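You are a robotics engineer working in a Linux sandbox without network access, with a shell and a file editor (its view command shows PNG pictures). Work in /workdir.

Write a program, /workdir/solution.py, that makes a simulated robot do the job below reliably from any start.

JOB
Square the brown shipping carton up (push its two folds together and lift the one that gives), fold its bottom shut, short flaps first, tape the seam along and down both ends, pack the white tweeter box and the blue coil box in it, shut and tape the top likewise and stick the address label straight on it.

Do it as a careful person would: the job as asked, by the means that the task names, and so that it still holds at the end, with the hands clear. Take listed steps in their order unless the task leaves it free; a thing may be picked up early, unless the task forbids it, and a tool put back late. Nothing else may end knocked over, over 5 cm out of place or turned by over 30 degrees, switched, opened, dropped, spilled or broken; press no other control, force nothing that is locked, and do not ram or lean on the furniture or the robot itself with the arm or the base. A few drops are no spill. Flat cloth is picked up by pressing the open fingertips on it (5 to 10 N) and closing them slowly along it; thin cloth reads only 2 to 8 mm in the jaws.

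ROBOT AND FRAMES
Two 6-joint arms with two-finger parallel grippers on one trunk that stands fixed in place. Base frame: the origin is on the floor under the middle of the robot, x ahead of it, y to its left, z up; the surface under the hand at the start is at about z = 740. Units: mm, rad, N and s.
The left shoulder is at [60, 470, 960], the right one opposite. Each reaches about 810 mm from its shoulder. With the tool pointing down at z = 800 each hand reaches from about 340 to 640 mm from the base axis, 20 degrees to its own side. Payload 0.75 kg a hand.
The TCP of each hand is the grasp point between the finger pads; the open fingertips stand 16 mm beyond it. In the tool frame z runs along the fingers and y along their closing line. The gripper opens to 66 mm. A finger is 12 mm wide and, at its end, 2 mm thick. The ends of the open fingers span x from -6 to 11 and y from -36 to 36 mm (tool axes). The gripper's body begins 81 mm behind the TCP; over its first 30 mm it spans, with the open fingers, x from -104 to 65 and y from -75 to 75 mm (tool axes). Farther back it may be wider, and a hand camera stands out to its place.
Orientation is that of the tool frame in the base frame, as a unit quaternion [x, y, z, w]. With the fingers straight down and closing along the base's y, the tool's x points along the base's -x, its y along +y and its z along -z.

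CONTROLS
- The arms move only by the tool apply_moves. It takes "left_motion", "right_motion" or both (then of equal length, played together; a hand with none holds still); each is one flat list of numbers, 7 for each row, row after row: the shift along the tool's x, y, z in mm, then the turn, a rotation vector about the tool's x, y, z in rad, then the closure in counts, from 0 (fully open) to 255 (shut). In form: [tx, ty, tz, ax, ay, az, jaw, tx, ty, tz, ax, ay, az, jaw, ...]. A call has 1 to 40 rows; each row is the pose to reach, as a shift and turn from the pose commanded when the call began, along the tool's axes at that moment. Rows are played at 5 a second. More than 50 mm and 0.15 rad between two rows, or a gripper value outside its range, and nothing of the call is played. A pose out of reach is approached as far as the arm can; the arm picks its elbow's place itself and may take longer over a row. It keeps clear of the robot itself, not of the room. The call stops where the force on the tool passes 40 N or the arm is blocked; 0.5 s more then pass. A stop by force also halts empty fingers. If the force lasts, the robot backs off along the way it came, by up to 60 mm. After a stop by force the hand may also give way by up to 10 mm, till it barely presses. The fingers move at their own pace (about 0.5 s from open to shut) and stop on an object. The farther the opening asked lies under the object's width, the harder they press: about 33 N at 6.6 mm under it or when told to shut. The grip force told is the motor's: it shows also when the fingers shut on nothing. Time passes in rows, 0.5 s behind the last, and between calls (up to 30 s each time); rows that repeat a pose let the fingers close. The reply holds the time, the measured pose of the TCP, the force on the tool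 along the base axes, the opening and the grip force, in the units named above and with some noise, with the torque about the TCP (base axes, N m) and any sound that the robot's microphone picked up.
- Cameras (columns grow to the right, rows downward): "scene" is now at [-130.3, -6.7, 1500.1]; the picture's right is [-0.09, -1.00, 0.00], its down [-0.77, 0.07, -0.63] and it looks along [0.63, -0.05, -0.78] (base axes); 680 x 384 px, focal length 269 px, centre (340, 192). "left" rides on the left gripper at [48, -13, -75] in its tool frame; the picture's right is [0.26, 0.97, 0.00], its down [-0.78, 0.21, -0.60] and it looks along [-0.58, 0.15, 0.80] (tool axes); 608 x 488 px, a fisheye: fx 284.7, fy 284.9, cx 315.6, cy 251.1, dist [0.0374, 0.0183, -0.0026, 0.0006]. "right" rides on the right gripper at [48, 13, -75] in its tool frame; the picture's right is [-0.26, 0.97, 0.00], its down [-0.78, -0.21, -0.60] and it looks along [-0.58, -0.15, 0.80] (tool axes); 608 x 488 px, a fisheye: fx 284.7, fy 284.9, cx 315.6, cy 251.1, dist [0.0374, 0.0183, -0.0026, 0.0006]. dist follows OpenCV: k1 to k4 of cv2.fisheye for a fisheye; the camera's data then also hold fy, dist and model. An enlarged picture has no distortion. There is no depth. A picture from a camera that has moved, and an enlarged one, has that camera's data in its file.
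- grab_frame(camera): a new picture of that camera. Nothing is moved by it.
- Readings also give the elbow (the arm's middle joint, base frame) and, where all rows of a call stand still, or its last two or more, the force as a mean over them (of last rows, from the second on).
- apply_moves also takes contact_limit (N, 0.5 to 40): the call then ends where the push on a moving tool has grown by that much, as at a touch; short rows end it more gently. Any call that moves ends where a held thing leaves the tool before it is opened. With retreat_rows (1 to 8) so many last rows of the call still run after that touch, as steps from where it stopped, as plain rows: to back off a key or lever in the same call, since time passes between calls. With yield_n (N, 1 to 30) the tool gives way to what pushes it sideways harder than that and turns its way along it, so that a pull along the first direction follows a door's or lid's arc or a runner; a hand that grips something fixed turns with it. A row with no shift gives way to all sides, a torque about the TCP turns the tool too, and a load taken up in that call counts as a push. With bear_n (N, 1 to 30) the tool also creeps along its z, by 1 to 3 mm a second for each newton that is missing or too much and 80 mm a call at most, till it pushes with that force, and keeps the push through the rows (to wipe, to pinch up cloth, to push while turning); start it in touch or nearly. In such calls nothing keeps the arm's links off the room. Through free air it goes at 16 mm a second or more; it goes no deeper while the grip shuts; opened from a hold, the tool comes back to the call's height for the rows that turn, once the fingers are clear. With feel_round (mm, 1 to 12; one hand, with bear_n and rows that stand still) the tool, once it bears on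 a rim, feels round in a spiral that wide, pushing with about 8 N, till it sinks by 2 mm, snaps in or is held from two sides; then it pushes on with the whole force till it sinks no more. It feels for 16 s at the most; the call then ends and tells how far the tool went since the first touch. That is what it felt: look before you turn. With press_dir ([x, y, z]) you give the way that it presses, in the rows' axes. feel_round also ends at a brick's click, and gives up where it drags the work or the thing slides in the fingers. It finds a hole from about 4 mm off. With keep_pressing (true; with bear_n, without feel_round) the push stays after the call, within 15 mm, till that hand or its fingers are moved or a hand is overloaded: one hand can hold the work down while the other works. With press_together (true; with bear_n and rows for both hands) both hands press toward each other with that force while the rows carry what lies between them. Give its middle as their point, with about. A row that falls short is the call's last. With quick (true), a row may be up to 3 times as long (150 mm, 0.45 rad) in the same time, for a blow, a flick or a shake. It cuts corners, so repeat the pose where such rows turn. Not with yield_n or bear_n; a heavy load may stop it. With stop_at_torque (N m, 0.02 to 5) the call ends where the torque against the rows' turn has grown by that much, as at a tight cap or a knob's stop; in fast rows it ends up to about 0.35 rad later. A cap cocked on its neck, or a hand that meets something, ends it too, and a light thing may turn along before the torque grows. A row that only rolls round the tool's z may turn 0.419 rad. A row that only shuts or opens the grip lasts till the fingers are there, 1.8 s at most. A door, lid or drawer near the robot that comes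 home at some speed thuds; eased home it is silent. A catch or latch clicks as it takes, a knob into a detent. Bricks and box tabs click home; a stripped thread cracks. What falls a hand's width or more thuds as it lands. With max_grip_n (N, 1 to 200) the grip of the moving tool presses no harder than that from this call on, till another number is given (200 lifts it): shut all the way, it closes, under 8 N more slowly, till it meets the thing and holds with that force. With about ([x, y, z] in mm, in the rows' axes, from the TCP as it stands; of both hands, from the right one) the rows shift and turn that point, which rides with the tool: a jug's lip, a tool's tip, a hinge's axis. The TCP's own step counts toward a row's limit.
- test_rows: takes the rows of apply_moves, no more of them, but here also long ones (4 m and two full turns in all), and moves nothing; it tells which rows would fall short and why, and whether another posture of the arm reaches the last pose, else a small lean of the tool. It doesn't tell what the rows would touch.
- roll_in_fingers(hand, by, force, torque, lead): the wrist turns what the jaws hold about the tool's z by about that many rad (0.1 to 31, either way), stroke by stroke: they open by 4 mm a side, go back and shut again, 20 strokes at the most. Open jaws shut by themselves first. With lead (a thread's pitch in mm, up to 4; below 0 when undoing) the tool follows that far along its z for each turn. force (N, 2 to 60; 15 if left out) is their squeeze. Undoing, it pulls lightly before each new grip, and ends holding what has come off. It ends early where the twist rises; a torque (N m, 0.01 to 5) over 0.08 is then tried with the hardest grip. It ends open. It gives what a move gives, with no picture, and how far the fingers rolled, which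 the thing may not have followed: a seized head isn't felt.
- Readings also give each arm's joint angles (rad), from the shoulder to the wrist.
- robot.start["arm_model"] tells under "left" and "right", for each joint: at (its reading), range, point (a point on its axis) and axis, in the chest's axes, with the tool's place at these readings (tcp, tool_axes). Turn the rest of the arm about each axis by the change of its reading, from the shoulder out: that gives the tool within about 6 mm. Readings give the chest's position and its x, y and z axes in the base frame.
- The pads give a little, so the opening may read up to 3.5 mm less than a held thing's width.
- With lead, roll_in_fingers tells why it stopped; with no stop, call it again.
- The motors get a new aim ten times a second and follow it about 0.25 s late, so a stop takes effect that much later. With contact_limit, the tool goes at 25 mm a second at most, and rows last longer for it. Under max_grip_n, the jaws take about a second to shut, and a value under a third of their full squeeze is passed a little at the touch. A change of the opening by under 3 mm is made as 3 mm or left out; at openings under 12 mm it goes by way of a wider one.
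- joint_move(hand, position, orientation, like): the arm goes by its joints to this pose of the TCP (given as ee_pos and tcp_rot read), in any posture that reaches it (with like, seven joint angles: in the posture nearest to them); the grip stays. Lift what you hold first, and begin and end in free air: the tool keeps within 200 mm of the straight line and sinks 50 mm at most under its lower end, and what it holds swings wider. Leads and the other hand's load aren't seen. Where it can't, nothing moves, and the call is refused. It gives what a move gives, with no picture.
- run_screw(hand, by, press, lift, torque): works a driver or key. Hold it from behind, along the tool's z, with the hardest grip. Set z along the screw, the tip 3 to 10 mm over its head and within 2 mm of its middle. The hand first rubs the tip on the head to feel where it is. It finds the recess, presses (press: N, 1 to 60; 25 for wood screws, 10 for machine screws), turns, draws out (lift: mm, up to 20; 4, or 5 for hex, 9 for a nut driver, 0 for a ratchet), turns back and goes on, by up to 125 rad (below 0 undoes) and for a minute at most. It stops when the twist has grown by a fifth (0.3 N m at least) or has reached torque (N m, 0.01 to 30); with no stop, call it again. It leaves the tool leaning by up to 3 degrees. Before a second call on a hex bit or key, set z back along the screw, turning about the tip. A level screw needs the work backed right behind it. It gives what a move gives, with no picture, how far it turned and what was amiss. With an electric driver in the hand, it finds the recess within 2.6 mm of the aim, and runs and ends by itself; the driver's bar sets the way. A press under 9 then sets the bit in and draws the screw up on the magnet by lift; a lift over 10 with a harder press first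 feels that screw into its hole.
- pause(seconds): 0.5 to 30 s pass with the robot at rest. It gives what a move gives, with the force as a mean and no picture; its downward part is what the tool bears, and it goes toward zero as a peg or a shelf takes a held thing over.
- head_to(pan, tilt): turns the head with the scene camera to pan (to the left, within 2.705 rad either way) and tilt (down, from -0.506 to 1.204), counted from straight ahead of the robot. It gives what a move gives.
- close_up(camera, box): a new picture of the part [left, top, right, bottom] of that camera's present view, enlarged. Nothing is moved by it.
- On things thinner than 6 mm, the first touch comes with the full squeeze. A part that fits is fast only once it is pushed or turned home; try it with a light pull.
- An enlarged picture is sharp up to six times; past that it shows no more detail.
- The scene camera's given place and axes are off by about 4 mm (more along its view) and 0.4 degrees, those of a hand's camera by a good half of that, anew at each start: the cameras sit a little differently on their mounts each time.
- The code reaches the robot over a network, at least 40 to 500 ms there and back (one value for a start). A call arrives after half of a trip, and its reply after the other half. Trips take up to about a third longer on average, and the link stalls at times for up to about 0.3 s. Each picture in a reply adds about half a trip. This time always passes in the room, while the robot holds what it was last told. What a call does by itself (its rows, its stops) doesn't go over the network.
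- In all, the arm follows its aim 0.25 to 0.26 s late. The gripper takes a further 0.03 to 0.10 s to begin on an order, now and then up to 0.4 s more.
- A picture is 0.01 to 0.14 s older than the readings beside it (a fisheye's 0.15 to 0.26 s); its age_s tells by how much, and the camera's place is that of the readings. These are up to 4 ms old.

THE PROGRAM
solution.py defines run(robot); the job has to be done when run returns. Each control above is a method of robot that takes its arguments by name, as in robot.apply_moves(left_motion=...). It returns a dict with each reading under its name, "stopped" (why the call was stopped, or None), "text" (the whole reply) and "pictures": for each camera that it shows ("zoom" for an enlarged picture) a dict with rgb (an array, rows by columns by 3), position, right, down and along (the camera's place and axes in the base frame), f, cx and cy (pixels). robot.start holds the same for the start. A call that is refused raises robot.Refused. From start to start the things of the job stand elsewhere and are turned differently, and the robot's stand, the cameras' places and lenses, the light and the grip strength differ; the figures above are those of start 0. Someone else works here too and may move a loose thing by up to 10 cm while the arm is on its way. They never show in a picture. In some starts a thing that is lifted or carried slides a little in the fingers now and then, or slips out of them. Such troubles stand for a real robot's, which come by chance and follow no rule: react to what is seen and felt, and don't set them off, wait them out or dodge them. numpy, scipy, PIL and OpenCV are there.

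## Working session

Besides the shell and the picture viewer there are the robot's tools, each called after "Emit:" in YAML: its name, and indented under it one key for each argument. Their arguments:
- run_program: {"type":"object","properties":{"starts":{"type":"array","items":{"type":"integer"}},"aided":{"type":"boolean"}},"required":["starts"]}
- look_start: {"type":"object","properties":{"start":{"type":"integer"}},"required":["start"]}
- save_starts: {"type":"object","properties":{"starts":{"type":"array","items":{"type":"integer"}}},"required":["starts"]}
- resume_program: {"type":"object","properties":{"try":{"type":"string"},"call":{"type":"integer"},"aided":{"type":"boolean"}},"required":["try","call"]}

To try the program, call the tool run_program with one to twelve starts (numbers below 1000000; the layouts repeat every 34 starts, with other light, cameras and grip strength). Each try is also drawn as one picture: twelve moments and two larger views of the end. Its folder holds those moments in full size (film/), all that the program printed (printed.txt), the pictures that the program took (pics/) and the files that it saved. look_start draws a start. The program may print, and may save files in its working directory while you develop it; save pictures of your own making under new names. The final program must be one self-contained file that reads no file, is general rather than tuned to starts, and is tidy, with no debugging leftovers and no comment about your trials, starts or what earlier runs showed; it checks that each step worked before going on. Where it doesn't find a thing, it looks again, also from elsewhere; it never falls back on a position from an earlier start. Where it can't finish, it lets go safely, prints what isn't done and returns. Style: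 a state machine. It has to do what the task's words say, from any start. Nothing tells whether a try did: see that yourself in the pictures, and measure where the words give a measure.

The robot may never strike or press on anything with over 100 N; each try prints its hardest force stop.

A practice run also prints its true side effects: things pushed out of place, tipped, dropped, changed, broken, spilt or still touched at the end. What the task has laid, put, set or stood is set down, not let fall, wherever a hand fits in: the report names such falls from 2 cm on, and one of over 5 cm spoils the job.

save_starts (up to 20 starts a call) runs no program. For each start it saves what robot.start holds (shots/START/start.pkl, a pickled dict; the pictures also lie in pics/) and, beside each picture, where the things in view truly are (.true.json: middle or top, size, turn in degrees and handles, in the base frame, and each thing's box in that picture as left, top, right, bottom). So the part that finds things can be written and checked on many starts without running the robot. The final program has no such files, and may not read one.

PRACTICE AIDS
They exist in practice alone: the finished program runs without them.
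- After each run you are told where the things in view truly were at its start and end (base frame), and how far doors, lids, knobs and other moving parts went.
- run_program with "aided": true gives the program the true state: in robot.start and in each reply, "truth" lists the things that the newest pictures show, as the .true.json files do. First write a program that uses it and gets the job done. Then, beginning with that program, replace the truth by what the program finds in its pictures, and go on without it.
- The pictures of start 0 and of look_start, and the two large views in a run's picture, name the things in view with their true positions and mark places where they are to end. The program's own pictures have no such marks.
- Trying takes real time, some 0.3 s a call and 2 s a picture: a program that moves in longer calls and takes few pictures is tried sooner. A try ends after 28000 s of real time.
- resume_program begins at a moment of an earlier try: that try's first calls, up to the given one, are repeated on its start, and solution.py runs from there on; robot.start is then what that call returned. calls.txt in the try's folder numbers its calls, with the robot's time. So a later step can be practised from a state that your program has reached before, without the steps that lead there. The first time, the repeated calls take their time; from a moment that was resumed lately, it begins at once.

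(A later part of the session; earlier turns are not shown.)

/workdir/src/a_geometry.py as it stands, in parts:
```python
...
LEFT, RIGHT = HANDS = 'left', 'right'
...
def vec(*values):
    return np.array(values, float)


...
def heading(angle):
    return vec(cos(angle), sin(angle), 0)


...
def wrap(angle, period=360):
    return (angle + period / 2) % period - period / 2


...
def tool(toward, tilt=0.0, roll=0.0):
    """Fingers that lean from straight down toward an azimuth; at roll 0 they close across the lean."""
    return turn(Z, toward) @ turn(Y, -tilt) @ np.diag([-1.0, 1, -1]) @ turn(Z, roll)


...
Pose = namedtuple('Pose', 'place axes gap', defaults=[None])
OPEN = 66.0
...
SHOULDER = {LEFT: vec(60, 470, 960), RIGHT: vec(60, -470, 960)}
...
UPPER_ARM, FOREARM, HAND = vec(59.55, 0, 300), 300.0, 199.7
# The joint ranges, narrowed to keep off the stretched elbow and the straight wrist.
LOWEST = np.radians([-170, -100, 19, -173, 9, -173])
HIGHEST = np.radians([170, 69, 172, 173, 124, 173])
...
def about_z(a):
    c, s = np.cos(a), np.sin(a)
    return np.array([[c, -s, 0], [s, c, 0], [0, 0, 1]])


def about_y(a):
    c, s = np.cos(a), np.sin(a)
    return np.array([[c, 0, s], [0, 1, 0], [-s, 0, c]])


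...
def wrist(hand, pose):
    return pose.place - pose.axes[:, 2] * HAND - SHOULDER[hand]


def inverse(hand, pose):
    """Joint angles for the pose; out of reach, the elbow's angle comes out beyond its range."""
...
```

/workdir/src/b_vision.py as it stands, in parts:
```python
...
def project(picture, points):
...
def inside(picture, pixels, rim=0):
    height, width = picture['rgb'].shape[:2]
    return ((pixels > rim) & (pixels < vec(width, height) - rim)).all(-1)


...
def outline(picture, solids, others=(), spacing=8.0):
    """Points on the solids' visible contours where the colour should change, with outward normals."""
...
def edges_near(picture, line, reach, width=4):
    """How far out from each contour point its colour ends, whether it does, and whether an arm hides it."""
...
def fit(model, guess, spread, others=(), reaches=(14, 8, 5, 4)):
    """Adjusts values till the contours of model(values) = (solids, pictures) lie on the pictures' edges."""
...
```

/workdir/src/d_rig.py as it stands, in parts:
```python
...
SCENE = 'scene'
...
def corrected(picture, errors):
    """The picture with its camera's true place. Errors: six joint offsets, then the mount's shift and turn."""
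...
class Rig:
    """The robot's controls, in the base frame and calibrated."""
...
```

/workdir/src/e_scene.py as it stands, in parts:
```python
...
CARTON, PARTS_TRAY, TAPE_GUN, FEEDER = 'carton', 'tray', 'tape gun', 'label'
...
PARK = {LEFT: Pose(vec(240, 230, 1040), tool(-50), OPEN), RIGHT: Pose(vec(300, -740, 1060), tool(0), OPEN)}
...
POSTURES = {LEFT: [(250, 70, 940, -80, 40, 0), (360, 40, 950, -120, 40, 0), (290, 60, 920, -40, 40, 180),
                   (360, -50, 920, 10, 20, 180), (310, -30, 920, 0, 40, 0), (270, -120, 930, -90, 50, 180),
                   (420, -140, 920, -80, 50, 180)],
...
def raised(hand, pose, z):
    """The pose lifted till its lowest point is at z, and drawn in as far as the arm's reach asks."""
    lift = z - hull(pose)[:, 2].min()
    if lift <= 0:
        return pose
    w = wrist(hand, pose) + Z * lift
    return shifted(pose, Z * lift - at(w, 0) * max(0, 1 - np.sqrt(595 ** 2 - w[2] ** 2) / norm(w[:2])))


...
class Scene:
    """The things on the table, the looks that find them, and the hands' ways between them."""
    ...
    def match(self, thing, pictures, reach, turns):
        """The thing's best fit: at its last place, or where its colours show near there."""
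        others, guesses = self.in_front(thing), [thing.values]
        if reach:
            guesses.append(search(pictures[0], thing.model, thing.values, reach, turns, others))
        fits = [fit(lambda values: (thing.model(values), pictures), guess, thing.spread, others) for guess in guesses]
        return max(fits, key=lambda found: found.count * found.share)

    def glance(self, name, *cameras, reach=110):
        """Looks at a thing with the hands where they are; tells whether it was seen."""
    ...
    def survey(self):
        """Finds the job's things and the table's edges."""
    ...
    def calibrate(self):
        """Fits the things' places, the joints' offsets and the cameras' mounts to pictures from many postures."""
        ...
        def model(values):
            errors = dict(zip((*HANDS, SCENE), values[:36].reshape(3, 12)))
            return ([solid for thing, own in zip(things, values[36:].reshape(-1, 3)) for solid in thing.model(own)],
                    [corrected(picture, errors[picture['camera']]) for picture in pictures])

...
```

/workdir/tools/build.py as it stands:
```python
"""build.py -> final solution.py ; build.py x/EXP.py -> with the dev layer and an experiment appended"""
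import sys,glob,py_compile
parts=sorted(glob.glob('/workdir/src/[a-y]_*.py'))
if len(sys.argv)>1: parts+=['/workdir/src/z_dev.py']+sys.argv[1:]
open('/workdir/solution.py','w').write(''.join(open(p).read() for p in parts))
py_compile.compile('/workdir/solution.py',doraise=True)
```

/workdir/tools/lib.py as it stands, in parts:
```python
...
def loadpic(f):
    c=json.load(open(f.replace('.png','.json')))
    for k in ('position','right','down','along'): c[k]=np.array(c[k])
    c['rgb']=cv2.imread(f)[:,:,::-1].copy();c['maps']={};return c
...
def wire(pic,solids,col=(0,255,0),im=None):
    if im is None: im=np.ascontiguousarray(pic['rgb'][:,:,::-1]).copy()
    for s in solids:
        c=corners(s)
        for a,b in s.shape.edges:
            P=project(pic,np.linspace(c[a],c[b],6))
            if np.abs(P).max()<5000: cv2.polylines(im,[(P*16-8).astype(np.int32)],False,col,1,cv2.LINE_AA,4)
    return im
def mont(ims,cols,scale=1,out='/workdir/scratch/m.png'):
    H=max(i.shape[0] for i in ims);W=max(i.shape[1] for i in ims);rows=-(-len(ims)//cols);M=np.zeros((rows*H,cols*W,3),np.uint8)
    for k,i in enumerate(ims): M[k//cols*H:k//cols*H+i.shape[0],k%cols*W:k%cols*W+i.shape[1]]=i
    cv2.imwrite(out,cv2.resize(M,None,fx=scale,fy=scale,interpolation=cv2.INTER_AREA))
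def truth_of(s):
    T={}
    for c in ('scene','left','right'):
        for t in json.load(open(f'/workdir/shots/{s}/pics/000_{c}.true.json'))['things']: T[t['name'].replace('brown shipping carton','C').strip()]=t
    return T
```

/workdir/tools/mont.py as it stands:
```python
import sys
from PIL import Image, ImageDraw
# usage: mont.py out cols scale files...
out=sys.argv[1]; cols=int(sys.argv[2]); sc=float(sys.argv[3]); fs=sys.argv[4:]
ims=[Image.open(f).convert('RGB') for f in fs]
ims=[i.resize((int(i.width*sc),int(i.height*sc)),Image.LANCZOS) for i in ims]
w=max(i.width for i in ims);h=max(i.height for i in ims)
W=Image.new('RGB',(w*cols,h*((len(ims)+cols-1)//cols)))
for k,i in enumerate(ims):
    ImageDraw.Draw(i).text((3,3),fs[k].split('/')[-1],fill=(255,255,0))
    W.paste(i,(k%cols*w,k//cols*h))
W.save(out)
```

Emit:
run_program:
  starts: [1,4,5,11,23,30]
  aided: true

```text
start 1: the program ran to its end; ended at 139 s after 41 calls; force stops 0; side effects: none; picture: runs/081_start1/film.png
truly, at the start (base frame, mm): brown shipping carton middle [382.0, -320.0, 742.0], turned 16.0 degrees; white tweeter box middle [317.0, 2.0, 769.0], turned -77.0 degrees; brown shipping carton inside top [394.0, -363.0, 818.0], turned 16.0 degrees; blue coil box middle [341.0, -84.0, 765.0], turned -73.0 degrees; address label middle [487.0, 66.0, 815.0], turned -92.0 degrees; orange parts tray middle [329.0, -41.0, 746.0], turned -75.0 degrees; brown shipping carton left top flap middle [325.0, -248.0, 748.0], turned to 0.0 degrees (shut 90.0, open 0.0); brown shipping carton front top flap middle [357.0, -234.0, 742.0], turned to 0.0 degrees (shut 90.0, open 0.0); label feeder middle [513.0, 65.0, 777.0], turned -92.0 degrees; brown shipping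 carton back top flap middle [502.0, -193.0, 751.0], turned to 0.0 degrees (shut 90.0, open 0.0); brown shipping carton left bottom flap middle [371.0, -411.0, 748.0], turned to 0.0 degrees (shut 90.0, open 0.0); brown shipping carton front bottom flap middle [406.0, -405.0, 742.0], turned to 0.0 degrees (shut 90.0, open 0.0); brown shipping carton left wall middle [348.0, -329.0, 748.0], turned to 2.0 degrees (shut 90.0, open 0.0); brown shipping carton back bottom flap middle [550.0, -364.0, 751.0], turned to 0.0 degrees (shut 90.0, open 0.0); brown shipping carton back wall middle [526.0, -279.0, 751.0], turned to 178.0 degrees (shut 90.0, open 0.0); red tape gun middle [479.0, -657.0, 769.0], turned 0.0 degrees
truly, at the end (base frame, mm): brown shipping carton middle [382.0, -320.0, 742.0], turned 16.0 degrees; white tweeter box middle [317.0, 2.0, 769.0], turned -77.0 degrees; brown shipping carton inside top [394.0, -363.0, 818.0], turned 16.0 degrees; blue coil box middle [341.0, -84.0, 765.0], turned -73.0 degrees; address label middle [487.0, 66.0, 815.0], turned -92.0 degrees; red tape gun middle [479.0, -657.0, 769.0], turned 0.0 degrees; orange parts tray middle [329.0, -41.0, 746.0], turned -75.0 degrees; label feeder middle [513.0, 65.0, 777.0], turned -92.0 degrees
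truly, parts that move: brown shipping carton left top flap turns from 90 (shut) to 0 (open) degrees: 0 at the start, 0 to 0 on the way, 0 at the end; brown shipping carton front top flap turns from 90 (shut) to 0 (open) degrees: 0 at the start, 0 to 0 on the way, 0 at the end; brown shipping carton back top flap turns from 90 (shut) to 0 (open) degrees: 0 at the start, 0 to 0 on the way, 0 at the end; brown shipping carton left bottom flap turns from 90 (shut) to 0 (open) degrees: 0 at the start, 0 to 0 on the way, 0 at the end; brown shipping carton front bottom flap turns from 90 (shut) to 0 (open) degrees: 0 at the start, 0 to 0 on the way, 0 at the end; brown shipping carton left wall turns from 90 (shut) to 0 (open) degrees: 2 at the start, 2 to 2 on the way, 2 at the end; brown shipping carton back bottom flap turns from 90 (shut) to 0 (open) degrees: 0 at the start, 0 to 0 on the way, 0 at the end; brown shipping carton back wall turns from 90 (shut) to 0 (open) degrees: 178 at the start, 178 to 178 on the way, 178 at the end

start 4: the program crashed; ended at 41 s after 17 calls; force stops 1, the hardest at 40 N; side effects: none; picture: runs/081_start4/film.png
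truly, at the start (base frame, mm): brown shipping carton middle [342.0, -371.0, 742.0], turned -65.0 degrees; white tweeter box middle [304.0, -81.0, 769.0], turned 77.0 degrees; brown shipping carton inside top [301.0, -390.0, 818.0], turned -65.0 degrees; blue coil box middle [322.0, 7.0, 765.0], turned 81.0 degrees; address label middle [461.0, -99.0, 815.0], turned -80.0 degrees; orange parts tray middle [313.0, -37.0, 746.0], turned 79.0 degrees; brown shipping carton left wall middle [327.0, -340.0, 748.0], turned to 2.0 degrees (shut 90.0, open 0.0); brown shipping carton back wall middle [405.0, -507.0, 751.0], turned to 178.0 degrees (shut 90.0, open 0.0); brown shipping carton front bottom flap middle [261.0, -409.0, 742.0], turned to 0.0 degrees (shut 90.0, open 0.0); brown shipping carton left bottom flap middle [250.0, -376.0, 748.0], turned to 0.0 degrees (shut 90.0, open 0.0); brown shipping carton front top flap middle [422.0, -334.0, 742.0], turned to 0.0 degrees (shut 90.0, open 0.0); brown shipping carton left top flap middle [403.0, -304.0, 748.0], turned to 0.0 degrees (shut 90.0, open 0.0); brown shipping carton back bottom flap middle [325.0, -545.0, 751.0], turned to 0.0 degrees (shut 90.0, open 0.0); brown shipping carton back top flap middle [486.0, -469.0, 751.0], turned to 0.0 degrees (shut 90.0, open 0.0); label feeder middle [487.0, -94.0, 777.0], turned -80.0 degrees; red tape gun middle [345.0, -723.0, 769.0], turned 5.0 degrees
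truly, at the end (base frame, mm): brown shipping carton middle [342.0, -371.0, 742.0], turned -65.0 degrees; white tweeter box middle [304.0, -81.0, 769.0], turned 77.0 degrees; brown shipping carton inside top [301.0, -390.0, 818.0], turned -65.0 degrees; blue coil box middle [322.0, 7.0, 765.0], turned 81.0 degrees; address label middle [461.0, -99.0, 815.0], turned -80.0 degrees; orange parts tray middle [313.0, -37.0, 746.0], turned 79.0 degrees; label feeder middle [487.0, -94.0, 777.0], turned -80.0 degrees; red tape gun middle [345.0, -723.0, 769.0], turned 5.0 degrees; brown shipping carton left top flap middle [403.0, -304.0, 748.0], turned to 0.0 degrees (shut 90.0, open 0.0); brown shipping carton left wall middle [327.0, -340.0, 748.0], turned to 2.0 degrees (shut 90.0, open 0.0); brown shipping carton front top flap middle [422.0, -334.0, 742.0], turned to 0.0 degrees (shut 90.0, open 0.0); red grille cloth middle [686.0, -43.0, 761.0], its own corners [[703.0, 46.0, 741.0], [767.0, -51.0, 741.0], [587.0, -97.0, 741.0], [618.0, -49.0, 777.0]], 23% lying open; brown shipping carton back bottom flap middle [325.0, -545.0, 751.0], turned to 0.0 degrees (shut 90.0, open 0.0); brown shipping carton left bottom flap middle [250.0, -376.0, 748.0], turned to 0.0 degrees (shut 90.0, open 0.0); brown shipping carton back wall middle [405.0, -507.0, 751.0], turned to 178.0 degrees (shut 90.0, open 0.0); brown shipping carton front bottom flap middle [261.0, -409.0, 742.0], turned to 0.0 degrees (shut 90.0, open 0.0)
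truly, parts that move: brown shipping carton left wall turns from 90 (shut) to 0 (open) degrees: 2 at the start, 2 to 2 on the way, 2 at the end; brown shipping carton back wall turns from 90 (shut) to 0 (open) degrees: 178 at the start, 178 to 178 on the way, 178 at the end; brown shipping carton front bottom flap turns from 90 (shut) to 0 (open) degrees: 0 at the start, 0 to 0 on the way, 0 at the end; brown shipping carton left bottom flap turns from 90 (shut) to 0 (open) degrees: 0 at the start, 0 to 0 on the way, 0 at the end; brown shipping carton front top flap turns from 90 (shut) to 0 (open) degrees: 0 at the start, 0 to 0 on the way, 0 at the end; brown shipping carton left top flap turns from 90 (shut) to 0 (open) degrees: 0 at the start, 0 to 0 on the way, 0 at the end; brown shipping carton back bottom flap turns from 90 (shut) to 0 (open) degrees: 0 at the start, 0 to 0 on the way, 0 at the end; brown shipping carton back top flap turns from 90 (shut) to 0 (open) degrees: 0 at the start, 0 to 0 on the way, 0 at the end
Traceback (most recent call last):
  File "solution.py", line 946, in run
    sc.travel(hand,Pose(vec(*p[:3]),tool(*p[3:]),OPEN));a=rig.arms[hand]
    ~~~~~~~~~^^^^^^^^^^^^^^^^^^^^^^^^^^^^^^^^^^^^^^^^^^
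  File "solution.py", line 811, in travel
    self.rig.move({hand: path}, **{'step': 40, 'angle': 0.13, **options})
    ~~~~~~~~~~~~~^^^^^^^^^^^^^^^^^^^^^^^^^^^^^^^^^^^^^^^^^^^^^^^^^^^^^^^^
  File "solution.py", line 664, in move
    self.send({hand: path[first:first + 40] for hand, path in rows.items()}, options)
    ~~~~~~~~~^^^^^^^^^^^^^^^^^^^^^^^^^^^^^^^^^^^^^^^^^^^^^^^^^^^^^^^^^^^^^^^^^^^^^^^^
  File "solution.py", line 679, in send
    raise Stopped(stop)
<run_path>.Stopped: stopped in row 5 (left hand): the force on the tool passed its limit at 40 N (the readings are from after the stop); the commanded pose is now the measured one

start 5: the program ran to its end; ended at 136 s after 41 calls; force stops 0; side effects: none; picture: runs/081_start5/film.png
truly, at the start (base frame, mm): brown shipping carton middle [470.0, -226.0, 742.0], turned -53.0 degrees; white tweeter box middle [432.0, 103.0, 769.0], turned -88.0 degrees; brown shipping carton inside top [434.0, -253.0, 818.0], turned -53.0 degrees; blue coil box middle [438.0, 13.0, 765.0], turned -84.0 degrees; address label middle [584.0, 92.0, 815.0], turned -118.0 degrees; brown shipping carton back bottom flap middle [489.0, -400.0, 751.0], turned to 0.0 degrees (shut 90.0, open 0.0); brown shipping carton front bottom flap middle [399.0, -280.0, 742.0], turned to 0.0 degrees (shut 90.0, open 0.0); brown shipping carton left bottom flap middle [381.0, -249.0, 748.0], turned to 0.0 degrees (shut 90.0, open 0.0); brown shipping carton back wall middle [560.0, -347.0, 751.0], turned to 178.0 degrees (shut 90.0, open 0.0); orange parts tray middle [435.0, 58.0, 746.0], turned -86.0 degrees; brown shipping carton left wall middle [449.0, -198.0, 748.0], turned to 2.0 degrees (shut 90.0, open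 0.0); brown shipping carton back top flap middle [631.0, -293.0, 751.0], turned to 0.0 degrees (shut 90.0, open 0.0); brown shipping carton front top flap middle [541.0, -173.0, 742.0], turned to 0.0 degrees (shut 90.0, open 0.0); brown shipping carton left top flap middle [517.0, -147.0, 748.0], turned to 0.0 degrees (shut 90.0, open 0.0); label feeder middle [607.0, 79.0, 777.0], turned -118.0 degrees; red tape gun middle [583.0, -654.0, 769.0], turned -2.0 degrees
truly, at the end (base frame, mm): brown shipping carton middle [470.0, -226.0, 742.0], turned -53.0 degrees; brown shipping carton inside top [434.0, -253.0, 818.0], turned -53.0 degrees; blue coil box middle [438.0, 13.0, 765.0], turned -84.0 degrees; spray can middle [-30.0, -730.0, 889.0], turned 90.0 degrees; orange parts tray middle [435.0, 58.0, 746.0], turned -86.0 degrees; glue bottle middle [-30.0, -930.0, 887.0], turned -180.0 degrees; red tape gun middle [583.0, -654.0, 769.0], turned -2.0 degrees
truly, parts that move: brown shipping carton back bottom flap turns from 90 (shut) to 0 (open) degrees: 0 at the start, 0 to 0 on the way, 0 at the end; brown shipping carton front bottom flap turns from 90 (shut) to 0 (open) degrees: 0 at the start, 0 to 0 on the way, 0 at the end; brown shipping carton left bottom flap turns from 90 (shut) to 0 (open) degrees: 0 at the start, 0 to 0 on the way, 0 at the end; brown shipping carton back wall turns from 90 (shut) to 0 (open) degrees: 178 at the start, 178 to 178 on the way, 178 at the end; brown shipping carton left wall turns from 90 (shut) to 0 (open) degrees: 2 at the start, 2 to 2 on the way, 2 at the end; brown shipping carton back top flap turns from 90 (shut) to 0 (open) degrees: 0 at the start, 0 to 0 on the way, 0 at the end; brown shipping carton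 front top flap turns from 90 (shut) to 0 (open) degrees: 0 at the start, 0 to 0 on the way, 0 at the end; brown shipping carton left top flap turns from 90 (shut) to 0 (open) degrees: 0 at the start, 0 to 0 on the way, 0 at the end

start 11: the program ran to its end; ended at 137 s after 41 calls; force stops 0; side effects: none; picture: runs/081_start11/film.png
truly, at the start (base frame, mm): white tweeter box middle [424.0, -78.0, 769.0], turned -170.0 degrees; brown shipping carton inside top [382.0, -333.0, 818.0], turned -98.0 degrees; blue coil box middle [336.0, -97.0, 765.0], turned -166.0 degrees; address label middle [556.0, -23.0, 815.0], turned -85.0 degrees; brown shipping carton front bottom flap middle [338.0, -327.0, 742.0], turned to 0.0 degrees (shut 90.0, open 0.0); brown shipping carton left bottom flap middle [346.0, -292.0, 748.0], turned to 0.0 degrees (shut 90.0, open 0.0); brown shipping carton back bottom flap middle [317.0, -475.0, 751.0], turned to 0.0 degrees (shut 90.0, open 0.0); brown shipping carton left wall middle [431.0, -304.0, 748.0], turned to 2.0 degrees (shut 90.0, open 0.0); brown shipping carton back wall middle [405.0, -487.0, 751.0], turned to 178.0 degrees (shut 90.0, open 0.0); brown shipping carton left top flap middle [515.0, -315.0, 748.0], turned to 0.0 degrees (shut 90.0, open 0.0); brown shipping carton front top flap middle [514.0, -351.0, 742.0], turned to 0.0 degrees (shut 90.0, open 0.0); brown shipping carton back top flap middle [494.0, -499.0, 751.0], turned to 0.0 degrees (shut 90.0, open 0.0); orange parts tray middle [380.0, -88.0, 746.0], turned -168.0 degrees
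truly, at the end (base frame, mm): brown shipping carton middle [426.0, -339.0, 742.0], turned -98.0 degrees; white tweeter box middle [424.0, -78.0, 769.0], turned -170.0 degrees; brown shipping carton inside top [382.0, -333.0, 818.0], turned -98.0 degrees; blue coil box middle [336.0, -97.0, 765.0], turned -166.0 degrees; address label middle [556.0, -23.0, 815.0], turned -85.0 degrees; red tape gun middle [535.0, -711.0, 769.0], turned 22.0 degrees; brown shipping carton right bottom flap middle [317.0, -511.0, 744.0], turned to -0.0 degrees (shut 90.0, open 0.0); brown shipping carton right wall middle [401.0, -522.0, 744.0], turned to 2.0 degrees (shut 90.0, open 0.0); brown shipping carton back bottom flap middle [317.0, -475.0, 751.0], turned to 0.0 degrees (shut 90.0, open 0.0); brown shipping carton back wall middle [405.0, -487.0, 751.0], turned to 178.0 degrees (shut 90.0, open 0.0); spray can middle [-80.0, -780.0, 889.0], turned 90.0 degrees; brown shipping carton back top flap middle [494.0, -499.0, 751.0], turned to 0.0 degrees (shut 90.0, open 0.0)
truly, parts that move: brown shipping carton front bottom flap turns from 90 (shut) to 0 (open) degrees: 0 at the start, 0 to 0 on the way, 0 at the end; brown shipping carton left bottom flap turns from 90 (shut) to 0 (open) degrees: 0 at the start, 0 to 0 on the way, 0 at the end; brown shipping carton back bottom flap turns from 90 (shut) to 0 (open) degrees: 0 at the start, 0 to 0 on the way, 0 at the end; brown shipping carton left wall turns from 90 (shut) to 0 (open) degrees: 2 at the start, 2 to 2 on the way, 2 at the end; brown shipping carton back wall turns from 90 (shut) to 0 (open) degrees: 178 at the start, 178 to 178 on the way, 178 at the end; brown shipping carton left top flap turns from 90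 (shut) to 0 (open) degrees: 0 at the start, 0 to 0 on the way, 0 at the end; brown shipping carton front top flap turns from 90 (shut) to 0 (open) degrees: 0 at the start, 0 to 0 on the way, 0 at the end; brown shipping carton back top flap turns from 90 (shut) to 0 (open) degrees: 0 at the start, 0 to 0 on the way, 0 at the end

start 23: the program ran to its end; ended at 131 s after 41 calls; force stops 0; side effects: none; picture: runs/081_start23/film.png
truly, at the start (base frame, mm): brown shipping carton middle [374.0, -306.0, 742.0], turned -80.0 degrees; white tweeter box middle [300.0, -64.0, 769.0], turned 1.0 degrees; brown shipping carton inside top [330.0, -313.0, 818.0], turned -80.0 degrees; blue coil box middle [390.0, -60.0, 765.0], turned 5.0 degrees; address label middle [527.0, 36.0, 815.0], turned -88.0 degrees; orange parts tray middle [345.0, -62.0, 746.0], turned 3.0 degrees; brown shipping carton back bottom flap middle [311.0, -469.0, 751.0], turned to 0.0 degrees (shut 90.0, open 0.0); brown shipping carton back wall middle [399.0, -454.0, 751.0], turned to 178.0 degrees (shut 90.0, open 0.0); brown shipping carton front bottom flap middle [286.0, -321.0, 742.0], turned to 0.0 degrees (shut 90.0, open 0.0); brown shipping carton back top flap middle [487.0, -439.0, 751.0], turned to 0.0 degrees (shut 90.0, open 0.0); brown shipping carton left bottom flap middle [284.0, -285.0, 748.0], turned to 0.0 degrees (shut 90.0, open 0.0); brown shipping carton left wall middle [368.0, -271.0, 748.0], turned to 2.0 degrees (shut 90.0, open 0.0); brown shipping carton left top flap middle [452.0, -257.0, 748.0], turned to 0.0 degrees (shut 90.0, open 0.0); label feeder middle [553.0, 37.0, 777.0], turned -88.0 degrees; red tape gun middle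 [483.0, -671.0, 769.0], turned 10.0 degrees
truly, at the end (base frame, mm): brown shipping carton middle [374.0, -306.0, 742.0], turned -80.0 degrees; white tweeter box middle [300.0, -64.0, 769.0], turned 1.0 degrees; brown shipping carton inside top [330.0, -313.0, 818.0], turned -80.0 degrees; blue coil box middle [390.0, -60.0, 765.0], turned 5.0 degrees; address label middle [527.0, 36.0, 815.0], turned -88.0 degrees; red tape gun middle [483.0, -671.0, 769.0], turned 10.0 degrees; brown shipping carton right bottom flap middle [321.0, -502.0, 744.0], turned to -0.0 degrees (shut 90.0, open 0.0); brown shipping carton back bottom flap middle [311.0, -469.0, 751.0], turned to 0.0 degrees (shut 90.0, open 0.0); brown shipping carton right wall middle [405.0, -489.0, 744.0], turned to 2.0 degrees (shut 90.0, open 0.0); brown shipping carton back wall middle [399.0, -454.0, 751.0], turned to 178.0 degrees (shut 90.0, open 0.0); orange parts tray middle [345.0, -62.0, 746.0], turned 3.0 degrees; lid middle [-130.0, -730.0, 973.0], turned 90.0 degrees
truly, parts that move: brown shipping carton back bottom flap turns from 90 (shut) to 0 (open) degrees: 0 at the start, 0 to 0 on the way, 0 at the end; brown shipping carton back wall turns from 90 (shut) to 0 (open) degrees: 178 at the start, 178 to 178 on the way, 178 at the end; brown shipping carton front bottom flap turns from 90 (shut) to 0 (open) degrees: 0 at the start, 0 to 0 on the way, 0 at the end; brown shipping carton back top flap turns from 90 (shut) to 0 (open) degrees: 0 at the start, 0 to 0 on the way, 0 at the end; brown shipping carton left bottom flap turns from 90 (shut) to 0 (open) degrees: 0 at the start, 0 to 0 on the way, 0 at the end; brown shipping carton left wall turns from 90 (shut) to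 0 (open) degrees: 2 at the start, 2 to 2 on the way, 2 at the end; brown shipping carton left top flap turns from 90 (shut) to 0 (open) degrees: 0 at the start, 0 to 0 on the way, 0 at the end; brown shipping carton front top flap turns from 90 (shut) to 0 (open) degrees: 0 at the start, 0 to 0 on the way, 0 at the end

start 30: the program ran to its end; ended at 145 s after 41 calls; force stops 0; side effects: none; picture: runs/081_start30/film.png
truly, at the start (base frame, mm): brown shipping carton middle [412.0, -318.0, 742.0], turned -91.0 degrees; white tweeter box middle [298.0, -47.0, 769.0], turned -25.0 degrees; brown shipping carton inside top [368.0, -317.0, 818.0], turned -91.0 degrees; blue coil box middle [380.0, -82.0, 765.0], turned -21.0 degrees; address label middle [517.0, -3.0, 815.0], turned -99.0 degrees; orange parts tray middle [339.0, -65.0, 746.0], turned -23.0 degrees; brown shipping carton back bottom flap middle [320.0, -466.0, 751.0], turned to 0.0 degrees (shut 90.0, open 0.0); brown shipping carton front bottom flap middle [324.0, -316.0, 742.0], turned to 0.0 degrees (shut 90.0, open 0.0); brown shipping carton left bottom flap middle [328.0, -281.0, 748.0], turned to 0.0 degrees (shut 90.0, open 0.0); label feeder middle [543.0, -8.0, 777.0], turned -99.0 degrees; brown shipping carton back wall middle [409.0, -468.0, 751.0], turned to 178.0 degrees (shut 90.0, open 0.0); brown shipping carton left wall middle [413.0, -283.0, 748.0], turned to 2.0 degrees (shut 90.0, open 0.0); brown shipping carton back top flap middle [498.0, -470.0, 751.0], turned to 0.0 degrees (shut 90.0, open 0.0); brown shipping carton front top flap middle [501.0, -320.0, 742.0], turned to 0.0 degrees (shut 90.0, open 0.0); brown shipping carton left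 top flap middle [498.0, -285.0, 748.0], turned to 0.0 degrees (shut 90.0, open 0.0)
truly, at the end (base frame, mm): brown shipping carton middle [412.0, -318.0, 742.0], turned -91.0 degrees; white tweeter box middle [298.0, -47.0, 769.0], turned -25.0 degrees; brown shipping carton inside top [368.0, -317.0, 818.0], turned -91.0 degrees; blue coil box middle [380.0, -82.0, 765.0], turned -21.0 degrees; address label middle [517.0, -3.0, 815.0], turned -99.0 degrees; red tape gun middle [479.0, -676.0, 769.0], turned 3.0 degrees; brown shipping carton right bottom flap middle [324.0, -501.0, 744.0], turned to -0.0 degrees (shut 90.0, open 0.0); brown shipping carton right wall middle [409.0, -503.0, 744.0], turned to 2.0 degrees (shut 90.0, open 0.0); brown shipping carton back bottom flap middle [320.0, -466.0, 751.0], turned to 0.0 degrees (shut 90.0, open 0.0); brown shipping carton back wall middle [409.0, -468.0, 751.0], turned to 178.0 degrees (shut 90.0, open 0.0); orange parts tray middle [339.0, -65.0, 746.0], turned -23.0 degrees
truly, parts that move: brown shipping carton back bottom flap turns from 90 (shut) to 0 (open) degrees: 0 at the start, 0 to 0 on the way, 0 at the end; brown shipping carton front bottom flap turns from 90 (shut) to 0 (open) degrees: 0 at the start, 0 to 0 on the way, 0 at the end; brown shipping carton left bottom flap turns from 90 (shut) to 0 (open) degrees: 0 at the start, 0 to 0 on the way, 0 at the end; brown shipping carton back wall turns from 90 (shut) to 0 (open) degrees: 178 at the start, 178 to 178 on the way, 178 at the end; brown shipping carton left wall turns from 90 (shut) to 0 (open) degrees: 2 at the start, 2 to 2 on the way, 2 at the end; brown shipping carton back top flap turns from 90 (shut) to 0 (open) degrees: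 0 at the start, 0 to 0 on the way, 0 at the end; brown shipping carton front top flap turns from 90 (shut) to 0 (open) degrees: 0 at the start, 0 to 0 on the way, 0 at the end; brown shipping carton left top flap turns from 90 (shut) to 0 (open) degrees: 0 at the start, 0 to 0 on the way, 0 at the end
```

```bash
cd /workdir; cat runs/081_start4/calls.txt | cut -c1-200 | tail -8; ls runs/081_start4/film; python3 tools/mont.py scratch/m.png 2 0.9 $(ls runs/081_start4/film/*.png | tail -4)
```

```text
10 18.9 s grab_frame
11 23.8 s apply_moves
12 23.8 s grab_frame
13 31.5 s apply_moves
14 31.5 s grab_frame
15 39.2 s apply_moves
16 39.2 s grab_frame
17 40.8 s apply_moves
00_0s.png
01_6s.png
02_6s.png
03_13s.png
04_14s.png
05_14s.png
06_24s.png
07_24s.png
08_31s.png
09_39s.png
10_39s.png
11_41s.png
```

View /workdir/scratch/m.png

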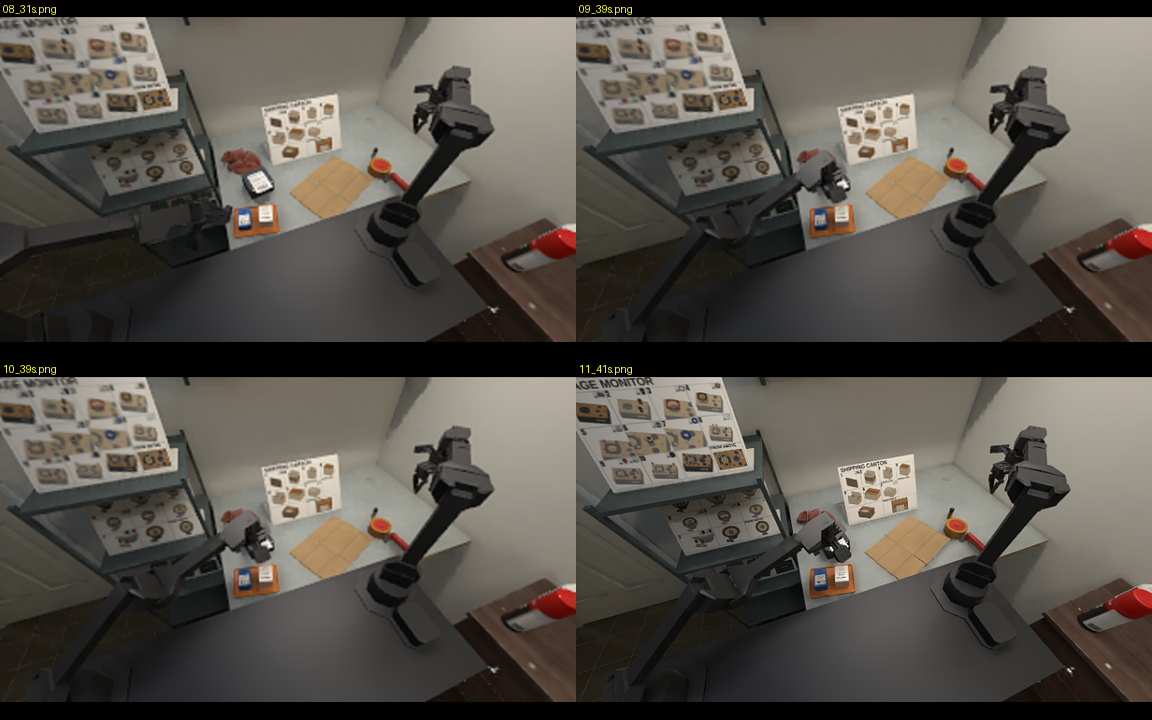

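```bash
cd /workdir; ls runs/081_start4/pics/*.png; python3 - <<'E'
import sys;sys.path.insert(0,'tools')
from lib import *
import glob
F=sorted(glob.glob('runs/081_start4/pics/*.png'));P=[loadpic(f) for f in F if 'left' in f and '000_' not in f]+[loadpic([f for f in F if 'scene' in f][-1]),loadpic('shots/4/pics/000_scene.png')]
a=Pose(vec(360,-50,920),tool(10,20,180),OPEN);q=inverse(LEFT,a)
up=about_z(-q[0])@about_y(q[1]);el=SHOULDER[LEFT]+up@UPPER_ARM;w=SHOULDER[LEFT]+wrist(LEFT,a);print(el,w)
ims=[]
for p in P:
    im=np.ascontiguousarray(p['rgb'][:,:,::-1])
    if 'model' not in p or p['model']!='fisheye':
        for x in (el,w,a.place): cv2.circle(im,tuple(project(p,x)[0].astype(int)),4,(0,255,0),-1)
    ims.append(im)
mont(ims,3,0.85)
E
```

```text
runs/081_start4/pics/000_left.png
runs/081_start4/pics/000_right.png
runs/081_start4/pics/000_scene.png
runs/081_start4/pics/006_scene.png
runs/081_start4/pics/007_zoom.png
runs/081_start4/pics/008_zoom.png
runs/081_start4/pics/009_zoom.png
runs/081_start4/pics/010_zoom.png
runs/081_start4/pics/012_left.png
runs/081_start4/pics/015_left.png
runs/081_start4/pics/018_left.png
runs/081_start4/pics/021_left.png
[ 173.   211.7 1078.5] [ 292.7  -61.9 1107.7]
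```

View /workdir/scratch/m.png

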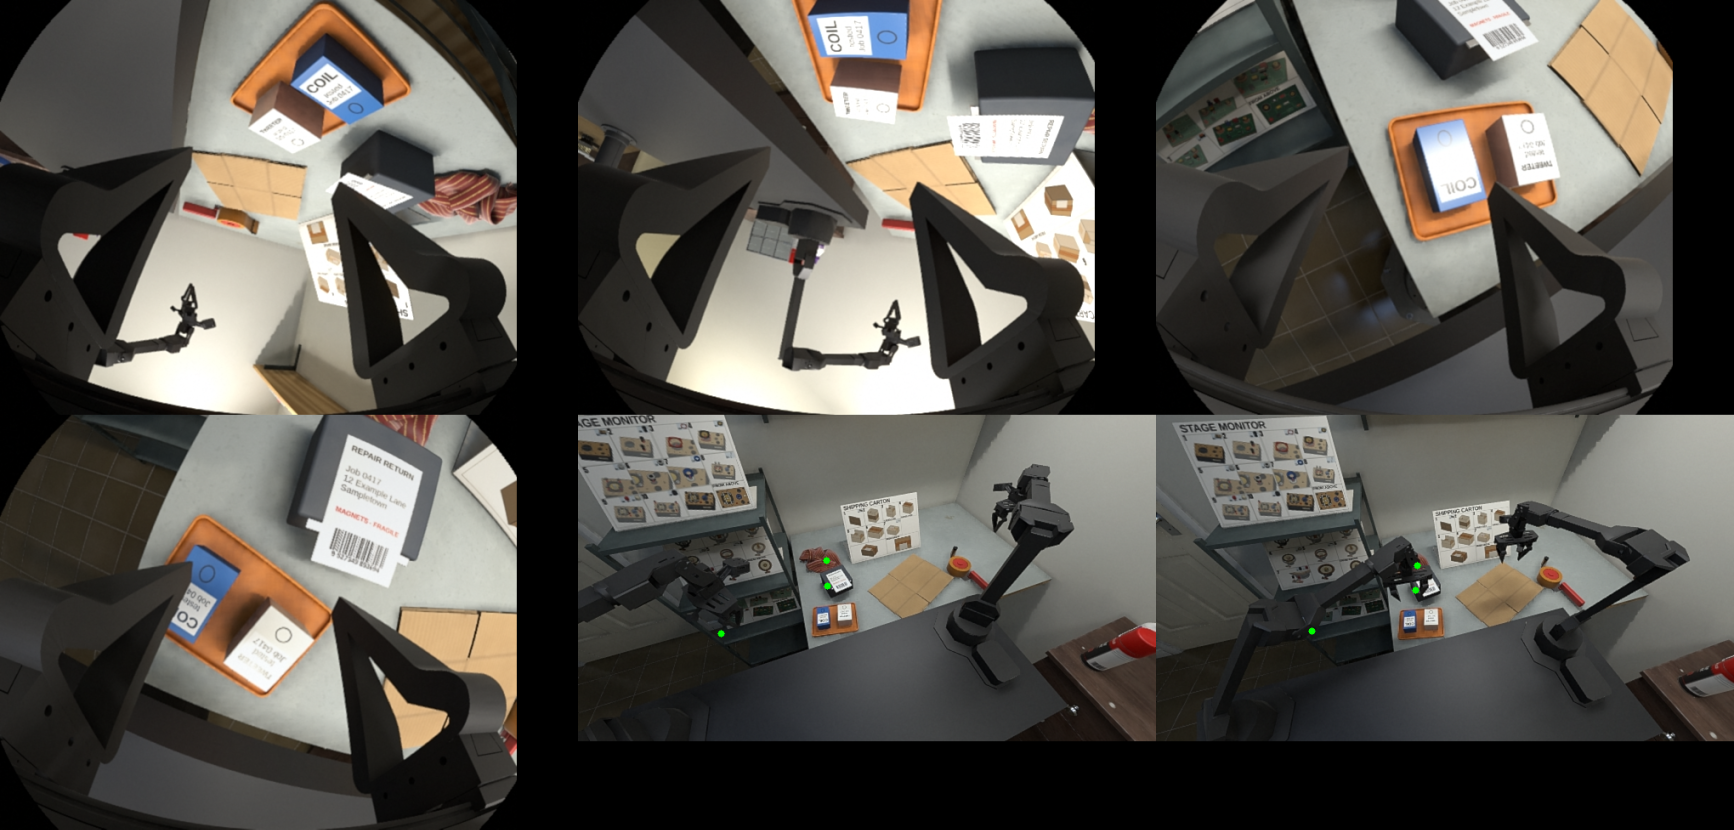

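```bash
cd /workdir; sed -i 's/LOWEST = np.radians(\[-170, -100, 19,/LOWEST = np.radians([-170, -100, 35,/' src/a_geometry.py; sed -i 's/np.sqrt(595 \*\* 2/np.sqrt(582 ** 2/; s/(360, -50, 920, 10, 20, 180)/(340, -30, 920, 10, 20, 180)/' src/e_scene.py
cat > scratch/t3.py <<'E'
import sys;sys.path.insert(0,'/workdir/tools')
from lib import *
def G(self,name,*c,reach=110):
    thing=self.things[name];P=[self.rig.look(k,thing.corners) for k in c];f=self.match(thing,P,reach,range(-30,31,6));log.append("%s %.2f/%d"%(name[:2],f.share,f.count));ok=f.share>0.6 and f.count>=20
    if ok: thing.values=f.values
    else: bad.append(wire(P[0],thing.model(f.values)))
    return ok
Scene.glance=G;bad=[]
def errs(sc,T):
    out=''
    for k,nm in ((CARTON,'C'),(PARTS_TRAY,'orange parts tray'),('white','white tweeter box'),('blue','blue coil box'),(TAPE_GUN,'red tape gun'),(FEEDER,'address label')):
        if nm in T and k in sc.things:
            c=vec(*T[nm]['centre']);y=T[nm]['yaw']
            if k==CARTON: c=c+75*heading(y)
            if k==TAPE_GUN: c=vec(*T[nm]['handles'][0])
            if k==FEEDER: y+=90
            v=sc.things[k].values;out+=' | %s %4.1f %4.1f %4.1f'%(k[:2],*(v[:2]-c[:2]),wrap(v[2]-y,360 if k in(CARTON,TAPE_GUN,FEEDER) else 180))
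    return out
for n in map(int,sys.argv[1:]):
    T,D,lags=pickle.load(open(f'runs/081_start{n}/D.pkl','rb'));T={**truth_of(n),**T};log=[]
    class R0:
        start=pickle.load(open(f'/workdir/shots/{n}/start.pkl','rb'))
    rig=Rig(R0);it={h:iter([p for p in D if p['camera']==h]) for h in HANDS}
    for h in HANDS: rig.arms[h].joints=inverse(h,PARK[h])
    def look(c,pts=None):
        if c in HANDS: return next(it[c]) if cal else D[0]
        if pts is None: return D[0]
        return corrected(max(D[1:5],key=lambda p:inside(p,project(p,pts)).mean()+p['f']*1e-5),rig.head_errors)
    cal=0;rig.look=look;sc=Scene(rig);sc.travel=lambda *a,**k:None;t=time.time()
    try: sc.survey()
    except Trouble as e: print(n,e,log);continue
    print(n,'%.0fs'%(time.time()-t),sc.front,sc.left,int(sc.back),errs(sc,T),'||',' '.join(log))
    cal=1;t=time.time();f=sc.calibrate();sc.glance(FEEDER,SCENE);print('   cal %.0fs %.2f %d'%(time.time()-t,f.share,f.count),errs(sc,T),np.degrees(rig.arms[LEFT].errors[:6]),np.degrees(rig.arms[RIGHT].errors[:6]))
    pickle.dump((sc.things[TAPE_GUN].values,[rig.arms[h].errors for h in HANDS],rig.head_errors),open(f'scratch/cal{n}.pkl','wb'))
if bad: mont(bad[:6],3,0.8)
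E
python3 scratch/t3.py 1 5 11 23 30
```

```text
1 the label cannot be found ['bl 0.62/37', 'wh 0.97/56', 'tr 0.89/73', 'ca 0.68/128', 'ta 0.71/47', 'la 0.52/24', 'la 0.52/24', 'la 0.52/24', 'la 0.52/24', 'la 0.52/24', 'la 0.52/24']
5 1s 315.0 190.0 726  | ca -1.1 -0.8 -0.4 | tr -3.1  0.3 -0.3 | wh -1.0  0.5  0.7 | bl -2.1  0.7 -0.7 | ta  2.0  1.9 -0.1 | la -1.8 -0.5 -0.2 || bl 0.75/45 wh 0.88/51 tr 0.97/64 ca 0.81/196 ta 0.63/48 la 0.93/43
   cal 3s 0.80 4015  | ca  2.9 -8.7 -1.2 | tr  5.6 -4.4 -1.1 | wh  7.4 -4.3 -0.7 | bl  4.9 -4.1 -1.0 | ta  1.9 -8.0 -1.0 | la  7.3 -6.8 -0.8 [ 1.4  0.2 -0.1 -2.4 -3.4 -4.7] [-0.7  0.5 -0.8 -0.7  1.5  1.3]
11 the blue cannot be found ['bl 0.52/31', 'bl 0.50/30', 'bl 0.52/31', 'bl 0.50/30', 'bl 0.52/31', 'bl 0.50/30']
23 the blue cannot be found ['bl 0.57/34', 'bl 0.58/35', 'bl 0.57/34', 'bl 0.58/35', 'bl 0.57/34', 'bl 0.58/35']
30 the blue cannot be found ['bl 0.43/26', 'bl 0.43/26', 'bl 0.43/26', 'bl 0.43/26', 'bl 0.43/26', 'bl 0.43/26']
```

View /workdir/scratch/m.png

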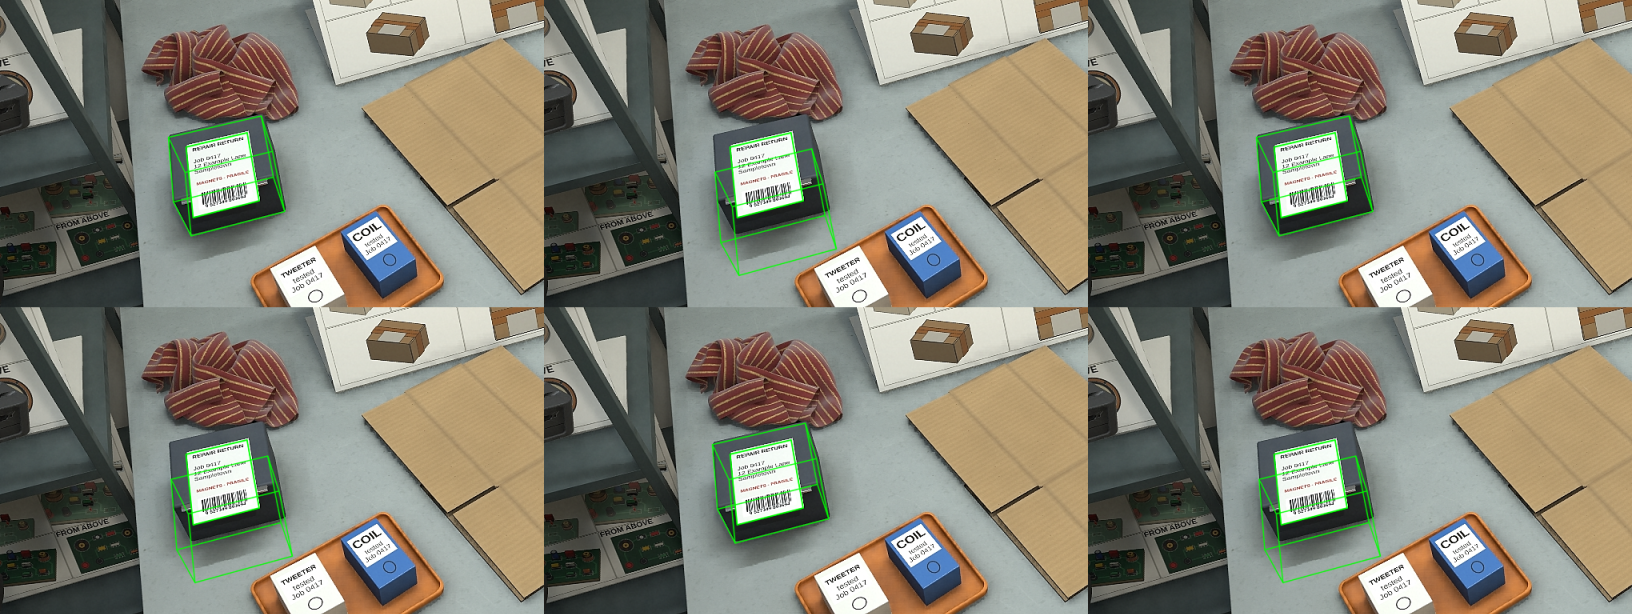

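```bash
cd /workdir; cat >> tools/lib.py <<'E'
def hits(pic,solids,others=(),reach=4,k=2,crop=True,pad=25):
    """contour points: green = edge found within 2px, red = not, blue = hidden"""
    L=outline(pic,solids,others,5);off,good,hid=edges_near(pic,L,reach)
    im=cv2.resize(np.ascontiguousarray(pic['rgb'][:,:,::-1]),None,fx=k,fy=k,interpolation=cv2.INTER_CUBIC)
    for p,n,o,g,h in zip(L.pixels,L.normals,off,good,hid):
        cv2.circle(im,tuple((p*k).astype(int)),1,(0,255,0) if g and abs(o)<2 else (0,255,255) if g else (255,0,0) if h else (0,0,255),-1)
    if crop and len(L.pixels):
        a=np.maximum(L.pixels.min(0)-pad,0).astype(int)*k;b=(L.pixels.max(0)+pad).astype(int)*k;im=im[a[1]:b[1],a[0]:b[0]]
    return im
def truevals(T):
    V={}
    for k,nm in ((CARTON,'C'),(PARTS_TRAY,'orange parts tray'),('white','white tweeter box'),('blue','blue coil box'),(TAPE_GUN,'red tape gun'),(FEEDER,'address label')):
        if nm in T:
            c=vec(*T[nm]['centre']);y=T[nm]['yaw']
            if k==CARTON: c=c+75*heading(y)
            if k==TAPE_GUN: c=vec(*T[nm]['handles'][0])
            if k==FEEDER: y+=90
            V[k]=vec(c[0],c[1],y)
    return V
def models(): return {CARTON:flat_carton,PARTS_TRAY:tray,'white':functools.partial(box,'white'),'blue':functools.partial(box,'blue'),TAPE_GUN:lying_gun,FEEDER:feeder}
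def fitin(im,W,H):
    s=min(W/im.shape[1],H/im.shape[0]);return cv2.resize(im,None,fx=s,fy=s,interpolation=cv2.INTER_AREA)
E
cat > scratch/t4.py <<'E'
import sys;sys.path.insert(0,'/workdir/tools')
from lib import *
ims=[]
for n in (11,30):
    T,D,lags=pickle.load(open(f'runs/081_start{n}/D.pkl','rb'));V=truevals({**truth_of(n),**T});M=models()
    for names,p in (((PARTS_TRAY,'white','blue'),D[1]),((CARTON,),D[3]),((TAPE_GUN,),D[4])):
        best=None
        for fl in (0,180):
            g=np.ravel([V[k]+vec(0,0,fl*(k=='blue')) for k in names]);m=lambda x:[s for k,v in zip(names,x.reshape(-1,3)) for s in M[k](v)]
            f=fit(lambda x:(m(x),[p]),g,[12,12,6]*len(names))
            if best is None or f.share>best.share: best=f;gg=g
        print(n,names,best.values-gg,best.share);ims.append(fitin(hits(p,m(best.values),k=3),620,520))
mont(ims,3)
E
python3 scratch/t4.py
```

```text
11 ('tray', 'white', 'blue') [-5.5  5.7  0.5 -5.6  4.7  0.4 -5.7  5.9  1. ] 0.8407643312101911
11 ('carton',) [-2.7  6.4  0.1] 0.6157024793388429
11 ('tape gun',) [-1.4 14.7  0.7] 0.7121212121212122
30 ('tray', 'white', 'blue') [-5.2 -3.4 -0.3 -3.9 -4.   0.2 -3.9 -5.3  1.2] 0.8271604938271605
30 ('carton',) [-4.6 -6.9 -1. ] 0.9224489795918367
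30 ('tape gun',) [-2.7 -8.1 -0.8] 0.7377049180327869
```

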